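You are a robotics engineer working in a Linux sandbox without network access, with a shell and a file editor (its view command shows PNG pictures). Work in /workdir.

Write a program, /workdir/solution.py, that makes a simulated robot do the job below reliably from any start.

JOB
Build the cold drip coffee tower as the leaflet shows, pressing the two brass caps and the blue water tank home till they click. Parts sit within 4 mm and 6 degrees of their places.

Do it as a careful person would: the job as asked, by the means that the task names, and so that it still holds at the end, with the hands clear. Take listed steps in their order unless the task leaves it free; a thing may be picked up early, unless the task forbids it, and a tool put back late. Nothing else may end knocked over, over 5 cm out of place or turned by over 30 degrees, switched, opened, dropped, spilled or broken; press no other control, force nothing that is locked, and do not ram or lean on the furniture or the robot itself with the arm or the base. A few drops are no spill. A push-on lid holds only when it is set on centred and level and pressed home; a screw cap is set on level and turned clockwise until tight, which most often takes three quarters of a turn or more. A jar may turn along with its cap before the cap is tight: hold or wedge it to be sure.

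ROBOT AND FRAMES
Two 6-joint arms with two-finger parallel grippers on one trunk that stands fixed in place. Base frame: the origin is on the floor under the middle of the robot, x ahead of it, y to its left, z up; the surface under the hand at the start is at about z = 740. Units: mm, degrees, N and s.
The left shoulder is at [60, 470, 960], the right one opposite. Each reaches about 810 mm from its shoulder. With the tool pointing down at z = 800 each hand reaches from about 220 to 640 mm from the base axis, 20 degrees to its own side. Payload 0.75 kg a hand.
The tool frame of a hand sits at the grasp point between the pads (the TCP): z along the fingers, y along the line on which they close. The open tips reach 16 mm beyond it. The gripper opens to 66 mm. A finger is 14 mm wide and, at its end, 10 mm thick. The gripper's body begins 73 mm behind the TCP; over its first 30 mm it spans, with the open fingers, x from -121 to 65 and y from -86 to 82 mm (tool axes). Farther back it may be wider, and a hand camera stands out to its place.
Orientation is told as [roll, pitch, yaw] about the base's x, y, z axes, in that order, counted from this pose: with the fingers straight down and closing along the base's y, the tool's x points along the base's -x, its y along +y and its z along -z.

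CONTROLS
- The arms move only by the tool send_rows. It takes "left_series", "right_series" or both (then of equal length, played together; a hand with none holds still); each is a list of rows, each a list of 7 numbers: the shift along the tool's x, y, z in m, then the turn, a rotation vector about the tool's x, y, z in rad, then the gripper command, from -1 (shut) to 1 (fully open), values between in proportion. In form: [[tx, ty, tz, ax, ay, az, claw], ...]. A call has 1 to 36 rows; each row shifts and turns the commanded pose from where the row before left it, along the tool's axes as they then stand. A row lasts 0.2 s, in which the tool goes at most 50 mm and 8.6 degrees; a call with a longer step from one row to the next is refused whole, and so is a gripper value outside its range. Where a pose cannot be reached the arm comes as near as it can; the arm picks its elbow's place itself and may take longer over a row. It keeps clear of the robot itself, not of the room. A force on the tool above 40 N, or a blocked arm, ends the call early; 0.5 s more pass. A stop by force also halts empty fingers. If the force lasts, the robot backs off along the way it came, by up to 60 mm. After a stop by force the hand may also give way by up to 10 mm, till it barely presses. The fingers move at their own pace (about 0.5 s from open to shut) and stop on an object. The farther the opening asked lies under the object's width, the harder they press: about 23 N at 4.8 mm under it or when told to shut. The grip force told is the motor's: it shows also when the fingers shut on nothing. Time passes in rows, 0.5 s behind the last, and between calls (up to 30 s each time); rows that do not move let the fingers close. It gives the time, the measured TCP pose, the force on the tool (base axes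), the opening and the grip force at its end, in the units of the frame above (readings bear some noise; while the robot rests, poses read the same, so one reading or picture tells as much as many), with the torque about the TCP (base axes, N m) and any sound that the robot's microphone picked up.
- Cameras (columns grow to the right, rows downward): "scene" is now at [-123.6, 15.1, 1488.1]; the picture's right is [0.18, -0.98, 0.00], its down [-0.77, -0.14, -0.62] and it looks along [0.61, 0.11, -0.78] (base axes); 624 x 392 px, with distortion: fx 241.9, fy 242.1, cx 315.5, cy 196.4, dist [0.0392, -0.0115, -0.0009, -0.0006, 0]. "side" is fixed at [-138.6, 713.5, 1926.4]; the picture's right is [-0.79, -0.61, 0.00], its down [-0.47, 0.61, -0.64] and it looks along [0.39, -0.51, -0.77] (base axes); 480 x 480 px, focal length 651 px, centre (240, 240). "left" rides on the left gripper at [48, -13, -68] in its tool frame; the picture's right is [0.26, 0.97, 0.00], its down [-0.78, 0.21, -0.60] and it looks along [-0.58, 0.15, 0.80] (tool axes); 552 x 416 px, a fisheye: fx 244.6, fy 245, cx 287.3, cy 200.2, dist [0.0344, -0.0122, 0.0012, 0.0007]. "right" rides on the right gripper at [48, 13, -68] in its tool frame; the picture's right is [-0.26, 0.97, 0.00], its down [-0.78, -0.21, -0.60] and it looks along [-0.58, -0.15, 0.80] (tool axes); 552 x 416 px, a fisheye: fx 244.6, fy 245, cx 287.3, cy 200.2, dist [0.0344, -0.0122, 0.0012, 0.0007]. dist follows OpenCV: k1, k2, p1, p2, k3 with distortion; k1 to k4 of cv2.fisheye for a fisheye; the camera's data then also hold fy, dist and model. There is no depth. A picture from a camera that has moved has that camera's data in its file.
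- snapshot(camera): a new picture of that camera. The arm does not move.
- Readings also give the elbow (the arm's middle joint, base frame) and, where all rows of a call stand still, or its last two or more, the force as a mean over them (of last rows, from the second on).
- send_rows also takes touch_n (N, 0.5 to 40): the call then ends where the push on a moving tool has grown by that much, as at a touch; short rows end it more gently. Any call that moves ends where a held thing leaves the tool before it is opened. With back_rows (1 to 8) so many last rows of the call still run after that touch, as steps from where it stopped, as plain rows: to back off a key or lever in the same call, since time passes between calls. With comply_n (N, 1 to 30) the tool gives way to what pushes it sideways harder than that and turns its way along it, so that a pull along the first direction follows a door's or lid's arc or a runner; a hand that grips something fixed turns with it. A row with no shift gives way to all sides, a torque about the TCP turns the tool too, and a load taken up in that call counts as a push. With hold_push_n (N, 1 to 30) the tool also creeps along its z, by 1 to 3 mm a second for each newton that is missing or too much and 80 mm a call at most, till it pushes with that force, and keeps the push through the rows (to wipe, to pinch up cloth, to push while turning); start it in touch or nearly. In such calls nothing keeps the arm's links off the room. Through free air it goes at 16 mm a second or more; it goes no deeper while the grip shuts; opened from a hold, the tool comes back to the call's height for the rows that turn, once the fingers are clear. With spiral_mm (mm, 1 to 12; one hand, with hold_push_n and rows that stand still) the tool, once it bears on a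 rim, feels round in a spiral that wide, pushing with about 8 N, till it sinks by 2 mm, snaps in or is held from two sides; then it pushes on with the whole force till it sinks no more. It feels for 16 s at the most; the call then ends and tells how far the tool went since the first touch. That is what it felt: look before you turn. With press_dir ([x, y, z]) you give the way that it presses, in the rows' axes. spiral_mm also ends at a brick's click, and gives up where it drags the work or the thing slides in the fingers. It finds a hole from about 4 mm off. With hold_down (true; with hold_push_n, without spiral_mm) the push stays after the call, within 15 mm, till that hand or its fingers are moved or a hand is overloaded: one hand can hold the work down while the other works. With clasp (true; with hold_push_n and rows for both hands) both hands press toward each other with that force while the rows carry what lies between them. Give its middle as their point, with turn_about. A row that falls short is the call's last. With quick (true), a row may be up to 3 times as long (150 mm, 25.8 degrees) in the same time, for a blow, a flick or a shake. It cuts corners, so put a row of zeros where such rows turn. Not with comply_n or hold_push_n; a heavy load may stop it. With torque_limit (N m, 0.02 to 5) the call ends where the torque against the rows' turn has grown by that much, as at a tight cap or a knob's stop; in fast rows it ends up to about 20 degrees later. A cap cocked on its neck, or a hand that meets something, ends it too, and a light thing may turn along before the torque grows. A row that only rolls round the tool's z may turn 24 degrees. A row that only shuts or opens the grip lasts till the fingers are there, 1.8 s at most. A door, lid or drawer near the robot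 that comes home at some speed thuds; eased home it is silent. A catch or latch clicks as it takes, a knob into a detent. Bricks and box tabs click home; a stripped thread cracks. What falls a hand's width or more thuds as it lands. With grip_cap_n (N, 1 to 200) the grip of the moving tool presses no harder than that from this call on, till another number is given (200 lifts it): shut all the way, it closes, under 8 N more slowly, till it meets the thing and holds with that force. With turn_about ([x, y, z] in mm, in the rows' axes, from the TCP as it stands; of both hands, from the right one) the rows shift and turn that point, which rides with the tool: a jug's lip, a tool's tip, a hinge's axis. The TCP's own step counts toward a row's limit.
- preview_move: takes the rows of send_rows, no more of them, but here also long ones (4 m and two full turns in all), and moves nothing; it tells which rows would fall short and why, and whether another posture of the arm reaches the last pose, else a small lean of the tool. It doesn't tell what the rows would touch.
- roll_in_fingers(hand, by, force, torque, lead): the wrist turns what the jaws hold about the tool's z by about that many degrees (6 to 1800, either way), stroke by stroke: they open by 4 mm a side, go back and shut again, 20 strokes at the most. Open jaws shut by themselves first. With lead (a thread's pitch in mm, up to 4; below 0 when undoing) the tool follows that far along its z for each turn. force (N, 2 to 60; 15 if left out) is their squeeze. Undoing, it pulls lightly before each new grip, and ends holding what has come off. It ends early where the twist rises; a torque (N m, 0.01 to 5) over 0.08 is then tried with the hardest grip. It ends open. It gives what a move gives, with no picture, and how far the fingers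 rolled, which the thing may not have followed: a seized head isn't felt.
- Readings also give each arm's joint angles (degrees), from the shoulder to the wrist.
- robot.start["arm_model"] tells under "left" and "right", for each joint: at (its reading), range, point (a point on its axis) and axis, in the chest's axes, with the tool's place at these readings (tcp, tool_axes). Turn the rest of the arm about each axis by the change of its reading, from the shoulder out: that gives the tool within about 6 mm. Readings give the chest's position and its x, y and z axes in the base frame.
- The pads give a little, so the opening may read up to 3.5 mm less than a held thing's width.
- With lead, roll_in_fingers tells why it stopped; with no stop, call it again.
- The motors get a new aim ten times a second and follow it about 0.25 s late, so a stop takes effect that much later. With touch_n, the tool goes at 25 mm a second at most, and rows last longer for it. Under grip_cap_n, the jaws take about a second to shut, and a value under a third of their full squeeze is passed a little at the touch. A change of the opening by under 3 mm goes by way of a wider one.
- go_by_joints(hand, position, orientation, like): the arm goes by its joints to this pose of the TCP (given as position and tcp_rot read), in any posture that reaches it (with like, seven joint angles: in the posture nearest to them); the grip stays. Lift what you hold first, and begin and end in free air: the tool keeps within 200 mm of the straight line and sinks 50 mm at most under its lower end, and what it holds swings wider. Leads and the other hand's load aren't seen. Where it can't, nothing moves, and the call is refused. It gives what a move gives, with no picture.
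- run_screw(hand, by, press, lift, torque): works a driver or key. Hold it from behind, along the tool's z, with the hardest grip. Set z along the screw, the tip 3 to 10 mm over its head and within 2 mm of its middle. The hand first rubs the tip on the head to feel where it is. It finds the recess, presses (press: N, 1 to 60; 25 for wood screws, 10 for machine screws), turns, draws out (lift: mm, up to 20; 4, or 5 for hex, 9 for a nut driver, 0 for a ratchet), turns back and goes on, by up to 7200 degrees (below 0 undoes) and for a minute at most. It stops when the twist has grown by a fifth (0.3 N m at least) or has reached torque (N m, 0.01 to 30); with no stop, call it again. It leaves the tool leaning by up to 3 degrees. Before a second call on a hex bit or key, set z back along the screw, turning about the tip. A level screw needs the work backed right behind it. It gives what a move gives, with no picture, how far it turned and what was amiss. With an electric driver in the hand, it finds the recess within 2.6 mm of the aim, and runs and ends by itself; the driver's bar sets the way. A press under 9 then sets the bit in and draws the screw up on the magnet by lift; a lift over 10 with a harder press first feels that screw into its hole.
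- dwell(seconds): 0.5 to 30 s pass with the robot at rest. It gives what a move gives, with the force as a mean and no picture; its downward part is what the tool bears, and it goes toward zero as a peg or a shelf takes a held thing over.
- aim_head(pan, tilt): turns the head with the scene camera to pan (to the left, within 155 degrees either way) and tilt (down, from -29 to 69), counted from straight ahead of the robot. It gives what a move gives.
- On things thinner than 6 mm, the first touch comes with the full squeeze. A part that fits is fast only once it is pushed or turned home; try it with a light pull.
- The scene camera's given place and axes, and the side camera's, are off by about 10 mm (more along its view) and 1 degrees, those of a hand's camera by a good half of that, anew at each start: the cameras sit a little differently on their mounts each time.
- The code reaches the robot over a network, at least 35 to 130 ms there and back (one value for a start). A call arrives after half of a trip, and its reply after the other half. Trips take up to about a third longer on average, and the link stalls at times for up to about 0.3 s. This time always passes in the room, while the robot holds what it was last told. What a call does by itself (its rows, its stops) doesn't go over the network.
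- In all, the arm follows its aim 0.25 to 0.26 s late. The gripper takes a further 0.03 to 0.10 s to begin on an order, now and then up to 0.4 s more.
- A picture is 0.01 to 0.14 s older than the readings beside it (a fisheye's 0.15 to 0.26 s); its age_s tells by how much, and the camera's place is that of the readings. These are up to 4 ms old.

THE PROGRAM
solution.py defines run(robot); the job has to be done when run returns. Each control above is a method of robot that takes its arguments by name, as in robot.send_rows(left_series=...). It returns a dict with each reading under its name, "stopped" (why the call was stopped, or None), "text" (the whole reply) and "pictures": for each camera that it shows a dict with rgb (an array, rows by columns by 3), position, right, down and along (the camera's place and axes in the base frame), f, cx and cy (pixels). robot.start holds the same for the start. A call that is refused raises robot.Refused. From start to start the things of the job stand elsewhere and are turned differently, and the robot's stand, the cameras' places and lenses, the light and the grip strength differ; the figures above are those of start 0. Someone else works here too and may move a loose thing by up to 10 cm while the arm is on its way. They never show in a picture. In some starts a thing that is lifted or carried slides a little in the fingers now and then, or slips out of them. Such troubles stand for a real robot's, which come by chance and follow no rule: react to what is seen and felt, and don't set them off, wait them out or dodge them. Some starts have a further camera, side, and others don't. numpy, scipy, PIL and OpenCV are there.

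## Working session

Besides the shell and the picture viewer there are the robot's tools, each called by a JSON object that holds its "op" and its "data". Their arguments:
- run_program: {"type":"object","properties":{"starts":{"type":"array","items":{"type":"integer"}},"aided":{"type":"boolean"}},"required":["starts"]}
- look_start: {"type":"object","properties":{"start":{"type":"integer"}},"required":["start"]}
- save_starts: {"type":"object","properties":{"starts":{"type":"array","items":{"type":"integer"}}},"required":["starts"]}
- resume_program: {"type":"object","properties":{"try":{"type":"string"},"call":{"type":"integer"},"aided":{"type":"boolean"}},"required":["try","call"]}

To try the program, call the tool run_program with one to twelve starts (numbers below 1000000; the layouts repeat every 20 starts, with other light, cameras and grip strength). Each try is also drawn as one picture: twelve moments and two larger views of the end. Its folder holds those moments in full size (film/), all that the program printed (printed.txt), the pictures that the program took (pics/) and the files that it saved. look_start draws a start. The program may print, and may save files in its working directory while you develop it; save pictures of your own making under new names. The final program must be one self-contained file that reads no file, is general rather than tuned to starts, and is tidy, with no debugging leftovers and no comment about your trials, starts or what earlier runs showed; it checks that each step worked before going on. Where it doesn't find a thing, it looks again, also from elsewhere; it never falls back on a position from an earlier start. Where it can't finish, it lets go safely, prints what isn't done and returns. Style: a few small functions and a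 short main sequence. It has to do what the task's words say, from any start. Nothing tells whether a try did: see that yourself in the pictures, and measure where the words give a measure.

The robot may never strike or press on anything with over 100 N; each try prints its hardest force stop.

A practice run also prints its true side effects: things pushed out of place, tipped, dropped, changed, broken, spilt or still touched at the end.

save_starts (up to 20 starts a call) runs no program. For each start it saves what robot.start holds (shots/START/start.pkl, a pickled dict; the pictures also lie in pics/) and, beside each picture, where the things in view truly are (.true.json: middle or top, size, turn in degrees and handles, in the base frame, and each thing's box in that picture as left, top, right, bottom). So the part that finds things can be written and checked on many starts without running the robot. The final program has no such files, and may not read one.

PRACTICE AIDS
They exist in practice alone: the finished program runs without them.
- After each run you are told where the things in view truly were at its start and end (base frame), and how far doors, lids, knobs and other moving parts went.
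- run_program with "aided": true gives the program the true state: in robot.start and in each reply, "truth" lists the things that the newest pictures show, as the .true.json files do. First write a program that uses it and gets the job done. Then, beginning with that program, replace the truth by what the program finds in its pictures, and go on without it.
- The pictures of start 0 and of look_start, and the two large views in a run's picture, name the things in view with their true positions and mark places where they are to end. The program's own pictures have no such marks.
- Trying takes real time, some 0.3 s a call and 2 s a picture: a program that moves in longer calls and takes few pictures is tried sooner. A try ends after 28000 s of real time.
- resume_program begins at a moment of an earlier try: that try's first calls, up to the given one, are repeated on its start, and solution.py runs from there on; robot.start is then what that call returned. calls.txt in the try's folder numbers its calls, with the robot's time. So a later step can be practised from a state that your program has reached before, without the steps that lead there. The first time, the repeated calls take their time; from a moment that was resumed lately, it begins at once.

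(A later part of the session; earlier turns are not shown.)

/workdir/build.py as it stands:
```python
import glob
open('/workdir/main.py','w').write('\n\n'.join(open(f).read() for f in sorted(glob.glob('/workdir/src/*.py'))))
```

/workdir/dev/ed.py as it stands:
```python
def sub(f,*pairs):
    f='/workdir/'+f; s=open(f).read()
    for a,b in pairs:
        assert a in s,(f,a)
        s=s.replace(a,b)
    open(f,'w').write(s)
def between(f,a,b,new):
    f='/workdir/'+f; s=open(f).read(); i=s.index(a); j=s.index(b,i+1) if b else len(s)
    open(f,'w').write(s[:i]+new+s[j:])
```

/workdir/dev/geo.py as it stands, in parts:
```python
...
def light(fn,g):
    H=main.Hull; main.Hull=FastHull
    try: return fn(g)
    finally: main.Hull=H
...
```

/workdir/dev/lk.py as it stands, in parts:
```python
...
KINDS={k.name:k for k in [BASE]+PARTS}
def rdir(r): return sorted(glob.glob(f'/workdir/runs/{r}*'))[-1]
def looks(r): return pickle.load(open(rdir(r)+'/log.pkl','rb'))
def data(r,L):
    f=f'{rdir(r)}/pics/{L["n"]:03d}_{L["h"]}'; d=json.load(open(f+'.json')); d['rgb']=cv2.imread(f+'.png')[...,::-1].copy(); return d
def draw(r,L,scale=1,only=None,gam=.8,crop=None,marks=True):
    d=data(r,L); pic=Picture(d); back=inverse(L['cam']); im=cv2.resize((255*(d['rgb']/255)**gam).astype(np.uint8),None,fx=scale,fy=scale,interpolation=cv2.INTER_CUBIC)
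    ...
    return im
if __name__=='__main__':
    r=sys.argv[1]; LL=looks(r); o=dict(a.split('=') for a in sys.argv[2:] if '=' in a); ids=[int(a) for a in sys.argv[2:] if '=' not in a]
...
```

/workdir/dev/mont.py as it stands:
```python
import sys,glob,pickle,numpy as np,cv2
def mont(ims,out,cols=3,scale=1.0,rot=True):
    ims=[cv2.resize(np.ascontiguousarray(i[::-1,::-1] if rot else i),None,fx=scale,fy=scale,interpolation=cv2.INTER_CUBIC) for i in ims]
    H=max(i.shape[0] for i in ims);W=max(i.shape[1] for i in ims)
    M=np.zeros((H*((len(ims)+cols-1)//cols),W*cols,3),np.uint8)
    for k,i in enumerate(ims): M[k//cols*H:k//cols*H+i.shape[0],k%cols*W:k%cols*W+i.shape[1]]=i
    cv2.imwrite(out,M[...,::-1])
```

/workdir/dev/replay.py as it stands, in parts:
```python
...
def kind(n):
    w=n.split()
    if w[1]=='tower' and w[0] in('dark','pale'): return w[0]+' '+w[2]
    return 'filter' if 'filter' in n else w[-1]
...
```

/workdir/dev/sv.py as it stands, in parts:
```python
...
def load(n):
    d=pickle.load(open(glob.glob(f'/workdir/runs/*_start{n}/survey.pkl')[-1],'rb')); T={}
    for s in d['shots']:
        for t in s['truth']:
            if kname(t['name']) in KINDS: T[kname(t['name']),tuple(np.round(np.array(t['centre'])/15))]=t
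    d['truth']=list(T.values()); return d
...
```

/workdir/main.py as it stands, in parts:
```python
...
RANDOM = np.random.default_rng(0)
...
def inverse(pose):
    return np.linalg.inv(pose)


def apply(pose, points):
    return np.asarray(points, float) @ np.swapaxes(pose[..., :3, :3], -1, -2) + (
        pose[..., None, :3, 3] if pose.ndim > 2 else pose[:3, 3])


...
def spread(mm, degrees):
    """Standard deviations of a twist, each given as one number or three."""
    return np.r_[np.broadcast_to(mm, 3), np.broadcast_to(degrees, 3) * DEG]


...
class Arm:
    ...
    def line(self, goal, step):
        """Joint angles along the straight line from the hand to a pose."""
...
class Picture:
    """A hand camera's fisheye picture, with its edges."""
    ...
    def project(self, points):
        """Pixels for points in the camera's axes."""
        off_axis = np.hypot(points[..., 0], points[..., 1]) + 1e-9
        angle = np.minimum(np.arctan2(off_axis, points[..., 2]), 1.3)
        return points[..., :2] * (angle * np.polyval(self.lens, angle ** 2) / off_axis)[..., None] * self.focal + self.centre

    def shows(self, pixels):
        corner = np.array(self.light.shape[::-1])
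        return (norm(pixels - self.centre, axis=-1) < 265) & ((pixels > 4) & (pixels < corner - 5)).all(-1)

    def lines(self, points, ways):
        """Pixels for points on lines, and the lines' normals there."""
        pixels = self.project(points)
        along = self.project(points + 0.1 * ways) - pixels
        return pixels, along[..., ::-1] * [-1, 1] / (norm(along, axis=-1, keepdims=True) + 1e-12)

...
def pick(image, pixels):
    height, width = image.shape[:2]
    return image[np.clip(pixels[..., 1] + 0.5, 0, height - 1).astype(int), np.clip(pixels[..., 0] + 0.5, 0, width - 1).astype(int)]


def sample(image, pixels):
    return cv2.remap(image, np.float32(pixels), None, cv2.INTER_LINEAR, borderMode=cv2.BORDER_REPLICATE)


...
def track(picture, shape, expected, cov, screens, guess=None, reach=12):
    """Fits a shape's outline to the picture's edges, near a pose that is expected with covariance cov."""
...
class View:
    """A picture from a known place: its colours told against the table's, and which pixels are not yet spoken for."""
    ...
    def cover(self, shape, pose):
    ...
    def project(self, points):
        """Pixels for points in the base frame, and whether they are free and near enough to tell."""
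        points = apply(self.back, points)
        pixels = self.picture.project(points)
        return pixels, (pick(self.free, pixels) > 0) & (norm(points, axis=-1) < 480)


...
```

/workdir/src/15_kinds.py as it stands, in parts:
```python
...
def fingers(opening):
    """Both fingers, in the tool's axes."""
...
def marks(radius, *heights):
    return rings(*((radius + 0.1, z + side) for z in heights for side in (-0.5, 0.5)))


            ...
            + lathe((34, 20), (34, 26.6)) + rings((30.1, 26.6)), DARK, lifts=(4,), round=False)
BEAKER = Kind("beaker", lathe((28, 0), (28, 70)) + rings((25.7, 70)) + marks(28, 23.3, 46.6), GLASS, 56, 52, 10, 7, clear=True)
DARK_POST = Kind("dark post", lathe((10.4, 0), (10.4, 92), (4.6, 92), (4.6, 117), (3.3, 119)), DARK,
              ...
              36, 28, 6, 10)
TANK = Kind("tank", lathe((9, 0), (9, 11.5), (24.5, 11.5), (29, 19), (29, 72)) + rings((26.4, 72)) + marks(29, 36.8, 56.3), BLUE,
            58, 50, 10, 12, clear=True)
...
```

```bash
cd /workdir; ls runs/020_start211/pics | grep png | tr '\n' ' ' | cut -c1-1500; echo; sed -n '1,8p;100,112p' runs/020_start211/calls.txt | cut -c1-150; python3 -c "
import pickle
L=pickle.load(open('runs/020_start211/log.pkl','rb')); print([(l['n'],l['h'][0]) for l in L[:55]])"
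```

```text
000_left.png 000_right.png 000_scene.png 000_side.png 006_left.png 009_left.png 011_left.png 014_left.png 016_left.png 019_left.png 021_left.png 024_left.png 026_left.png 030_right.png 032_right.png 035_right.png 037_right.png 040_right.png 042_right.png 045_right.png 047_right.png 050_right.png 053_right.png 055_right.png 057_right.png 061_right.png 065_right.png 066_left.png 072_right.png 073_left.png 075_right.png 076_left.png 078_right.png 079_left.png 084_left.png 085_right.png 092_left.png 094_left.png 097_left.png 099_left.png 102_left.png 106_left.png 107_right.png 110_left.png 111_right.png 113_left.png 114_right.png 116_left.png 117_right.png 122_right.png 123_left.png 128_right.png 131_right.png 133_right.png 136_right.png 140_right.png 141_left.png 146_right.png 147_left.png 149_right.png 150_left.png 152_right.png 153_left.png 155_right.png 156_left.png 161_left.png 162_right.png 168_right.png 170_right.png 175_right.png 177_right.png 

1 1.2 s go_by_joints
2 2.3 s go_by_joints
3 6.7 s send_rows
4 9.9 s send_rows
5 10.0 s snapshot
6 14.2 s send_rows
7 14.3 s snapshot
8 17.9 s send_rows
100 218.0 s snapshot
101 218.9 s snapshot
102 230.5 s send_rows
103 239.0 s send_rows
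104 241.0 s send_rows
105 241.2 s snapshot
106 244.0 s send_rows
107 244.1 s snapshot
108 247.1 s send_rows
109 247.2 s snapshot
110 249.5 s send_rows
111 251.9 s send_rows
112 252.1 s snapshot
[(5, 'l'), (7, 'l'), (9, 'l'), (11, 'l'), (13, 'l'), (15, 'l'), (17, 'l'), (19, 'l'), (21, 'l'), (24, 'r'), (26, 'r'), (28, 'r'), (30, 'r'), (32, 'r'), (34, 'r'), (36, 'r'), (38, 'r'), (40, 'r'), (42, 'r'), (44, 'r'), (46, 'r'), (49, 'r'), (52, 'r'), (53, 'l'), (57, 'r'), (58, 'l'), (60, 'r'), (61, 'l'), (63, 'r'), (64, 'l'), (68, 'l'), (69, 'r'), (74, 'l'), (76, 'l'), (78, 'l'), (80, 'l'), (83, 'l'), (86, 'l'), (87, 'r'), (89, 'l'), (90, 'r'), (92, 'l'), (93, 'r'), (95, 'l'), (96, 'r'), (100, 'r'), (101, 'l'), (105, 'r'), (107, 'r'), (109, 'r'), (112, 'r'), (115, 'r'), (116, 'l'), (120, 'r'), (121, 'l')]
```

```bash
cd /workdir; python3 - <<'E'
import sys; sys.path.insert(0,'dev')
from ed import *
sub('dev/lk.py',("def looks(r): return pickle.load(open(rdir(r)+'/log.pkl','rb'))","""def looks(r):
    LL=pickle.load(open(rdir(r)+'/log.pkl','rb')); F=sorted((f for f in glob.glob(rdir(r)+'/pics/*.png') if '/000_' not in f),key=lambda f:int(f.split('/')[-1].split('_')[0]))
    for L,f in zip(LL,F): L['f']=f[:-4]; assert L['h'] in f.split('/')[-1]
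    return LL"""),("""f=f'{rdir(r)}/pics/{L["n"]:03d}_{L["h"]}'""","f=L['f']"))
E
python3 dev/lk.py 020_start211 47 49 55 56 61 62 && echo ok
```

```text
ok
```

View /workdir/v/a.png

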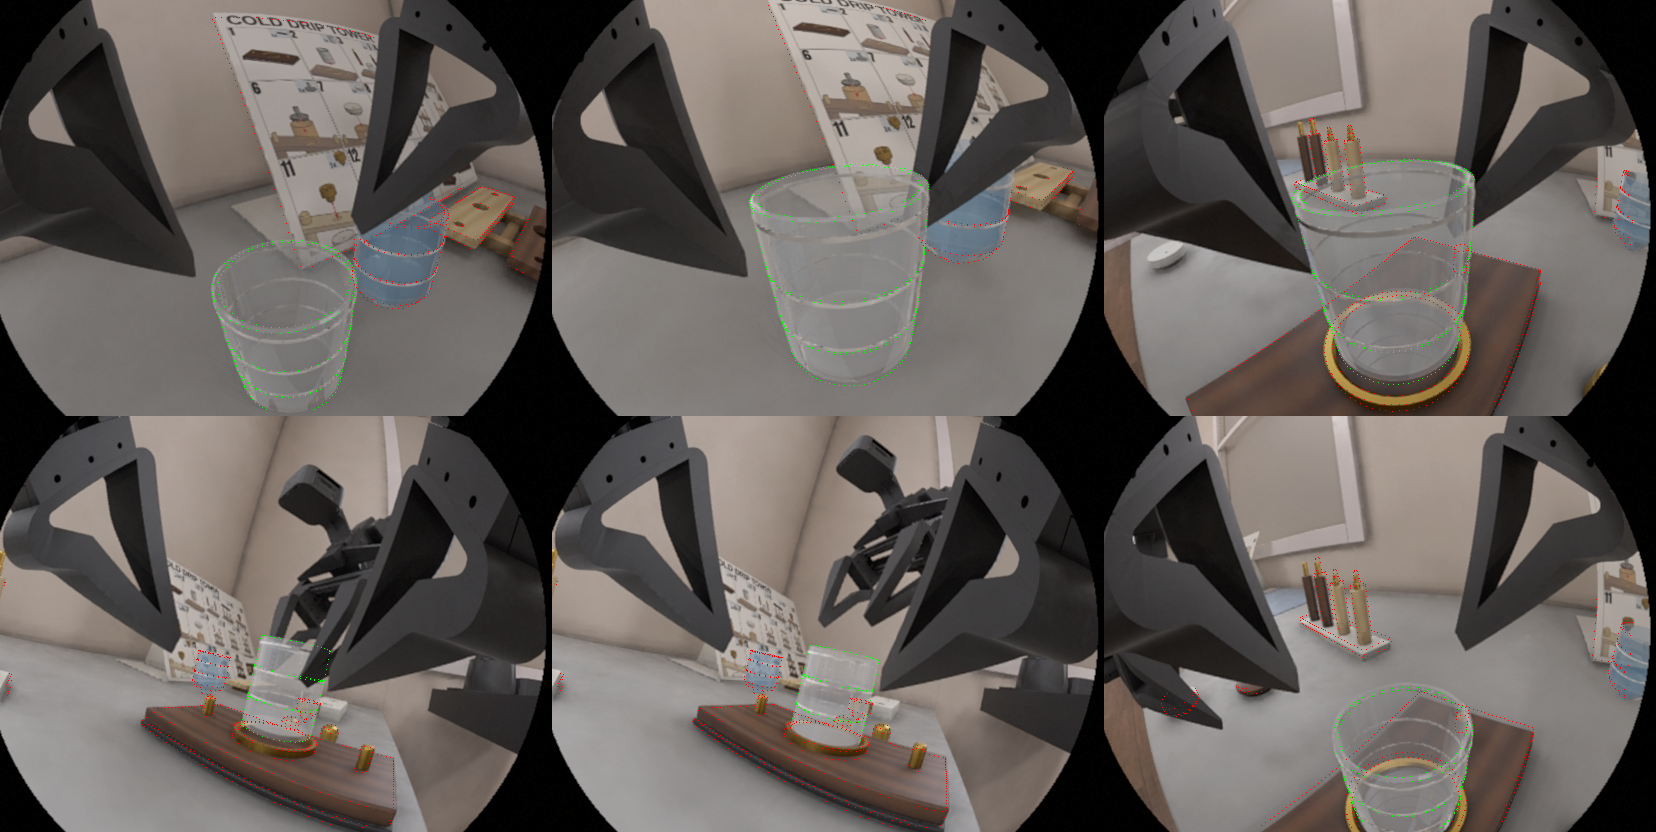

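```bash
cd /workdir; cat > dev/unroll.py <<'E'
from lk import *
def unroll(r,L,i,R,zs,ppm=8):
    k,p=L['things'][i][:2]; d=data(r,L); pic=Picture(d); P=inverse(L['cam'])@p; eye=inverse(P)[:3,3]; a0=np.arctan2(eye[1],eye[0])
    A,Z=np.meshgrid(a0+np.linspace(-1.2,1.2,300),np.arange(zs[1],zs[0],-1/ppm))
    uv=pic.project(apply(P,np.stack([R*np.cos(A),R*np.sin(A),Z],-1).reshape(-1,3))).reshape(A.shape+(2,))
    im=cv2.remap(d['rgb'],np.float32(uv),None,cv2.INTER_CUBIC); im=cv2.normalize(im,None,0,255,cv2.NORM_MINMAX)
    for z in range(zs[0]//5*5+5,zs[1],5):
        y=int((zs[1]-z)*ppm); cv2.line(im,(0,y),(12,y),(255,0,0)); cv2.line(im,(145,y),(155,y),(255,0,0)); cv2.putText(im,str(z),(14,y+4),0,.4,(255,0,0))
    return im
if __name__=='__main__':
    ims=[]
    for r,ids in (('020_start211',(49,55,61)),('020_start205',(42,43))):
        LL=looks(r); ims+=[unroll(r,LL[i],LL[i]['focus'],28,(-8,78)) for i in ids]
    mont(ims,'/workdir/v/a.png',5,rot=False)
E
cd dev; python3 unroll.py && echo ok
```

```text
ok
```

View /workdir/v/a.png

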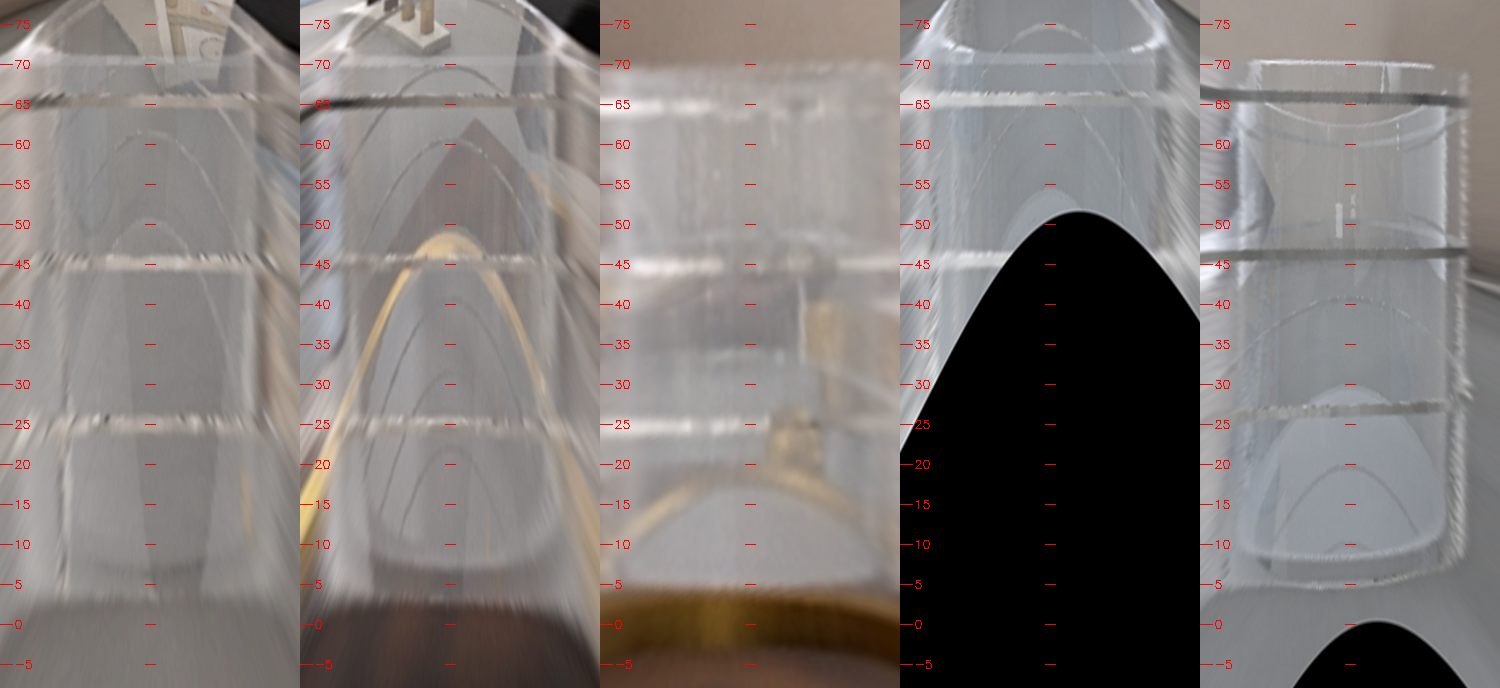

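```bash
cd /workdir; python3 - <<'E'
import sys; sys.path.insert(0,'dev')
from ed import *
sub('src/15_kinds.py',("marks(28, 23.3, 46.6)","marks(28, 25, 45, 65)"))
E
python3 build.py; cat > dev/prof.py <<'E'
"average edge map of a round kind in (r,z), from logged looks"
from lk import *
import os
def cases(runs,name,maxd=260,minsup=.4):
    for r in runs:
        for L in looks(r):
            for i,t in enumerate(L['things']):
                if t[0]==name and not t[5] and (t[2] or 0)>minsup and norm((inverse(L['cam'])@t[1])[:3,3])<maxd: yield r,L,i
def screens(L,i):
    back=inverse(L['cam']); return [(fingers(L['opening']),back@L['hand'])]+[(KINDS[t[0]].shape,back@t[1]) for j,t in enumerate(L['things']) if j!=i and not t[5] and not KINDS[t[0]].clear]
def profile(C,kind,ppm=5):
    R,Z=np.meshgrid(np.arange(0,kind.corners[:,0].max()+5,1/ppm),np.arange(kind.height+4,-4,-1/ppm)); tot=np.zeros((2,)+R.shape); cnt=tot+3; sups=[]
    for r,L,i in C:
        pic=Picture(data(r,L)); P=inverse(L['cam'])@L['things'][i][1]; sc=screens(L,i)
        f=track(pic,kind.shape,P,np.diag(spread(2,(2,2,0))**2),sc,reach=6); sups.append(f.support)
        if f.support<.45: continue
        P=f.pose; eye=inverse(P)[:3,3]; a0=np.arctan2(eye[1],eye[0])
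        for k,angles in enumerate((np.linspace(-1.1,1.1,15),np.pi+np.linspace(-1.5,1.5,15))):
          for a in a0+angles:
            pts=np.stack([R*np.cos(a),R*np.sin(a),Z],-1).reshape(-1,3); X=apply(P,pts); px,n=pic.lines(X,P[:3,:3]@[-np.sin(a),np.cos(a),0])
            ok=pic.shows(px); m=mask(pic,sc); ok&=pick(m,px)>0; px=px.reshape(R.shape+(2,)); n=n.reshape(px.shape)
            g=norm(sample(pic.across,px)*n[...,:1]+sample(pic.down,px)*n[...,1:],axis=-1)/pick(pic.light,px)
            tot[k]+=ok.reshape(R.shape)*g/(g+.04); cnt[k]+=ok.reshape(R.shape)
    print(kind.name,len(C),'support',np.median(sups).round(2))
    ims=[]
    for k in (0,1):
        im=cv2.resize(np.uint8(np.clip(tot[k]/cnt[k]/.75,0,1)**1.5*255),None,fx=2,fy=2,interpolation=cv2.INTER_LINEAR); im=np.dstack([im]*3); s=2*ppm
        for x,r,z in kind.shape.rings: cv2.circle(im,(int(r*s+1),int((kind.height+4-z)*s+1)),2,(255,0,0),-1)
        for z in range(0,int(kind.height)+4,5): y=int((kind.height+4-z)*s+1); cv2.line(im,(0,y),(8,y),(0,255,0)); cv2.line(im,(im.shape[1]-8,y),(9999,y),(0,255,0)); cv2.putText(im,str(z),(10,y+4),0,.4,(0,255,0))
        for r in range(0,40,5): cv2.line(im,(r*s+1,0),(r*s+1,8),(0,255,0)); cv2.line(im,(r*s+1,im.shape[0]-8),(r*s+1,9999),(0,255,0))
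        ims.append(im)
    return ims
def mask(pic,sc):
    if not hasattr(pic,'m'):
        v=View.__new__(View); v.picture,v.back,v.free=pic,np.eye(4),np.ones(pic.light.shape,np.uint8); v.cover(*sc[0]); pic.m=v.free
    return pic.m
if __name__=='__main__':
    runs=[os.path.basename(d) for p in sys.argv[1].split(',') for d in sorted(glob.glob(f'/workdir/runs/{p}*'))]; ims=[]
    for name in sys.argv[2:]:
        C=list(cases(runs,name)); C=[C[k] for k in RANDOM.permutation(len(C))[:40]]; ims+=profile(C,KINDS[name])
    mont(ims,'/workdir/v/a.png',len(ims),rot=False)
E
cd dev; export OPENBLAS_NUM_THREADS=1; time python3 prof.py 020 beaker tank && echo ok
```

```text
beaker 40 support 0.57
tank 15 support 0.65
ok
real	1m29.628s
user	1m16.063s
sys	0m0.942s
```

View /workdir/v/a.png

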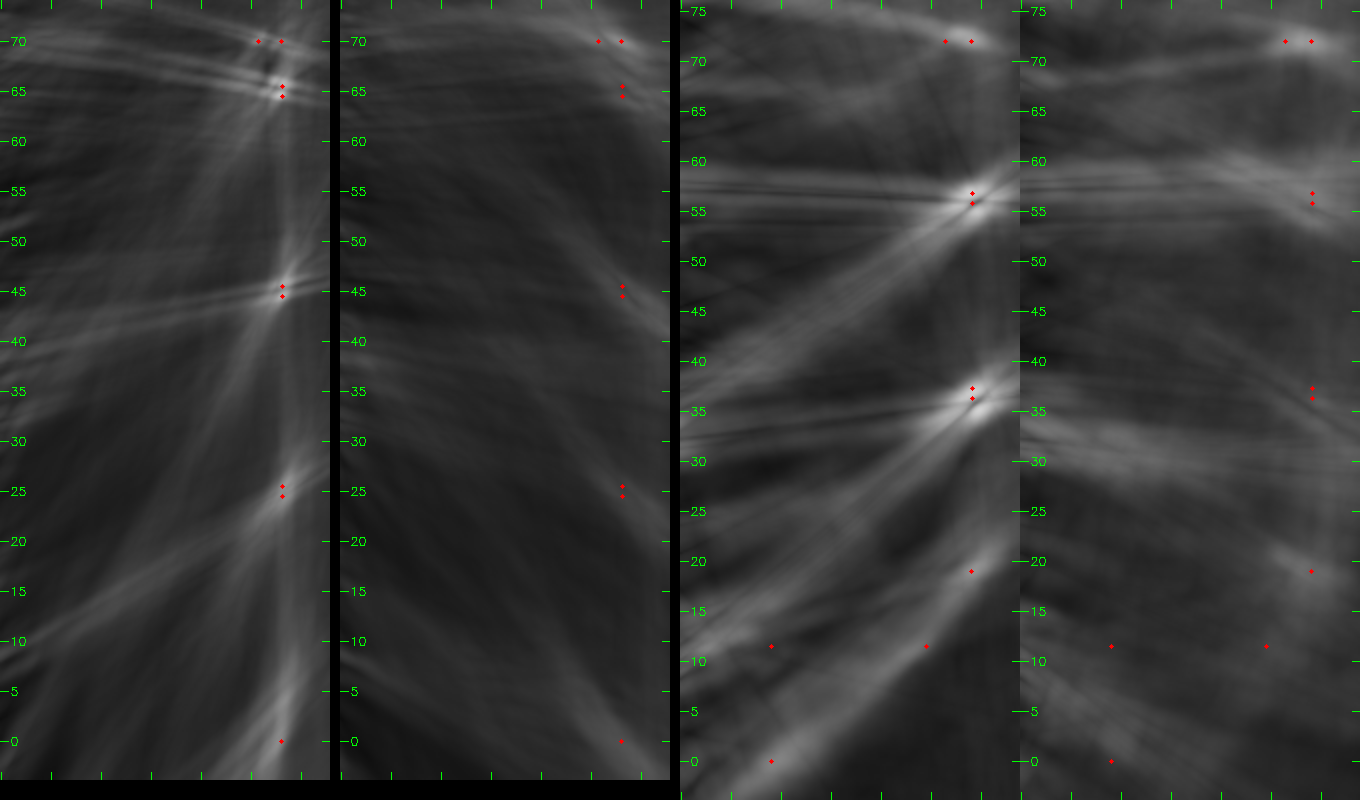

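```bash
cd /workdir; python3 - <<'E'
import sys; sys.path.insert(0,'dev')
from ed import *
sub('src/15_kinds.py',("marks(29, 36.8, 56.3)","marks(29, 36.2, 56.2)"),("(-0.5, 0.5)))","(-0.6, 0.6)))"),("marks(28, 25, 45, 65)","marks(28, 25, 45, 65.1)"))
E
python3 build.py; cd dev; export OPENBLAS_NUM_THREADS=1; cat d1.py | head -14; time python3 -m cProfile -o ../v/prof.out d5.py 100; python3 -c "
import pstats; pstats.Stats('../v/prof.out').sort_stats('tottime').print_stats(16)" | tail -22 | cut -c1-130
```

```text
"sift with truth-calibrated cameras"
from sv import *
import time
def err(d,k,pose):
    c=apply(pose,[0,0,k.height/2]); T=[t for t in d['truth'] if kname(t['name'])==k.name]
    if not T: return f'at {c} yaw {yaw_of(pose)/DEG:.0f}'
    t=min(T,key=lambda t:norm(t['centre']-c)); e=c-t['centre']
    return f"err {e.round(0)} tilt {lean_of(pose)/DEG:.0f}/{t['tilt']}"+(' BAD' if norm(e)>8 else '')
def draw(views,shots,found,idx,out='../v/a.png'):
    ims=[]
    for i in idx:
        v=views[i]; im=cv2.resize((255*(shots[i]['data']['rgb']/255)**.7).astype(np.uint8),None,fx=1.5,fy=1.5,interpolation=cv2.INTER_CUBIC)
        for k,p in found:
            P,_=visible_outline(v.picture,k.shape,v.back@p,[],4)
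100 [ 264. -624.] [804. 520.] llet:0.65 delf:0.69 pelf:0.72 rils:0.37(BAD [ 0.01 -1.87 -1.   -0.09]) sand:0.76 dost:0.68 dost:0.67 post:0.63 post:0.59 rack:0.68 dish:0.84 llid:0.67 nzle:0.59(err [ 0.  1. -0.] tilt 47/50) ccap:0.73 ccap:0.69 fnel:0.54 tank:0.35(err [3. 1. 1.] tilt 88/90) fter:0.46 bker:0.45
    false
   Ordered by: internal time
   List reduced from 2339 to 16 due to restriction <16>

   ncalls  tottime  percall  cumtime  percall filename:lineno(function)
    16637   57.947    0.003   67.431    0.004 /workdir/main.py:582(project)
   131282   21.597    0.000   21.597    0.000 {method 'reduce' of 'numpy.ufunc' objects}
    21760   20.105    0.001   25.920    0.001 /workdir/main.py:618(pick)
    23415   14.865    0.001   16.624    0.001 /workdir/main.py:68(apply)
     4912   11.972    0.002   69.893    0.014 /workdir/main.py:592(lines)
      307   11.084    0.036  163.538    0.533 /workdir/main.py:817(likeness)
     5424    9.907    0.002   16.321    0.003 /workdir/main.py:770(hue)
     4912    4.301    0.001   11.857    0.002 /workdir/main.py:598(support)
     8235    2.964    0.000    2.964    0.000 {method 'at' of 'numpy.ufunc' objects}
     4608    2.885    0.001    9.063    0.002 /workdir/main.py:201(outline)
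    77120    2.366    0.000    2.366    0.000 {method 'astype' of 'numpy.ndarray' objects}
      288    2.333    0.008   11.598    0.040 /workdir/main.py:893(gaps)


real	3m25.821s
user	3m17.642s
sys	0m5.512s
```

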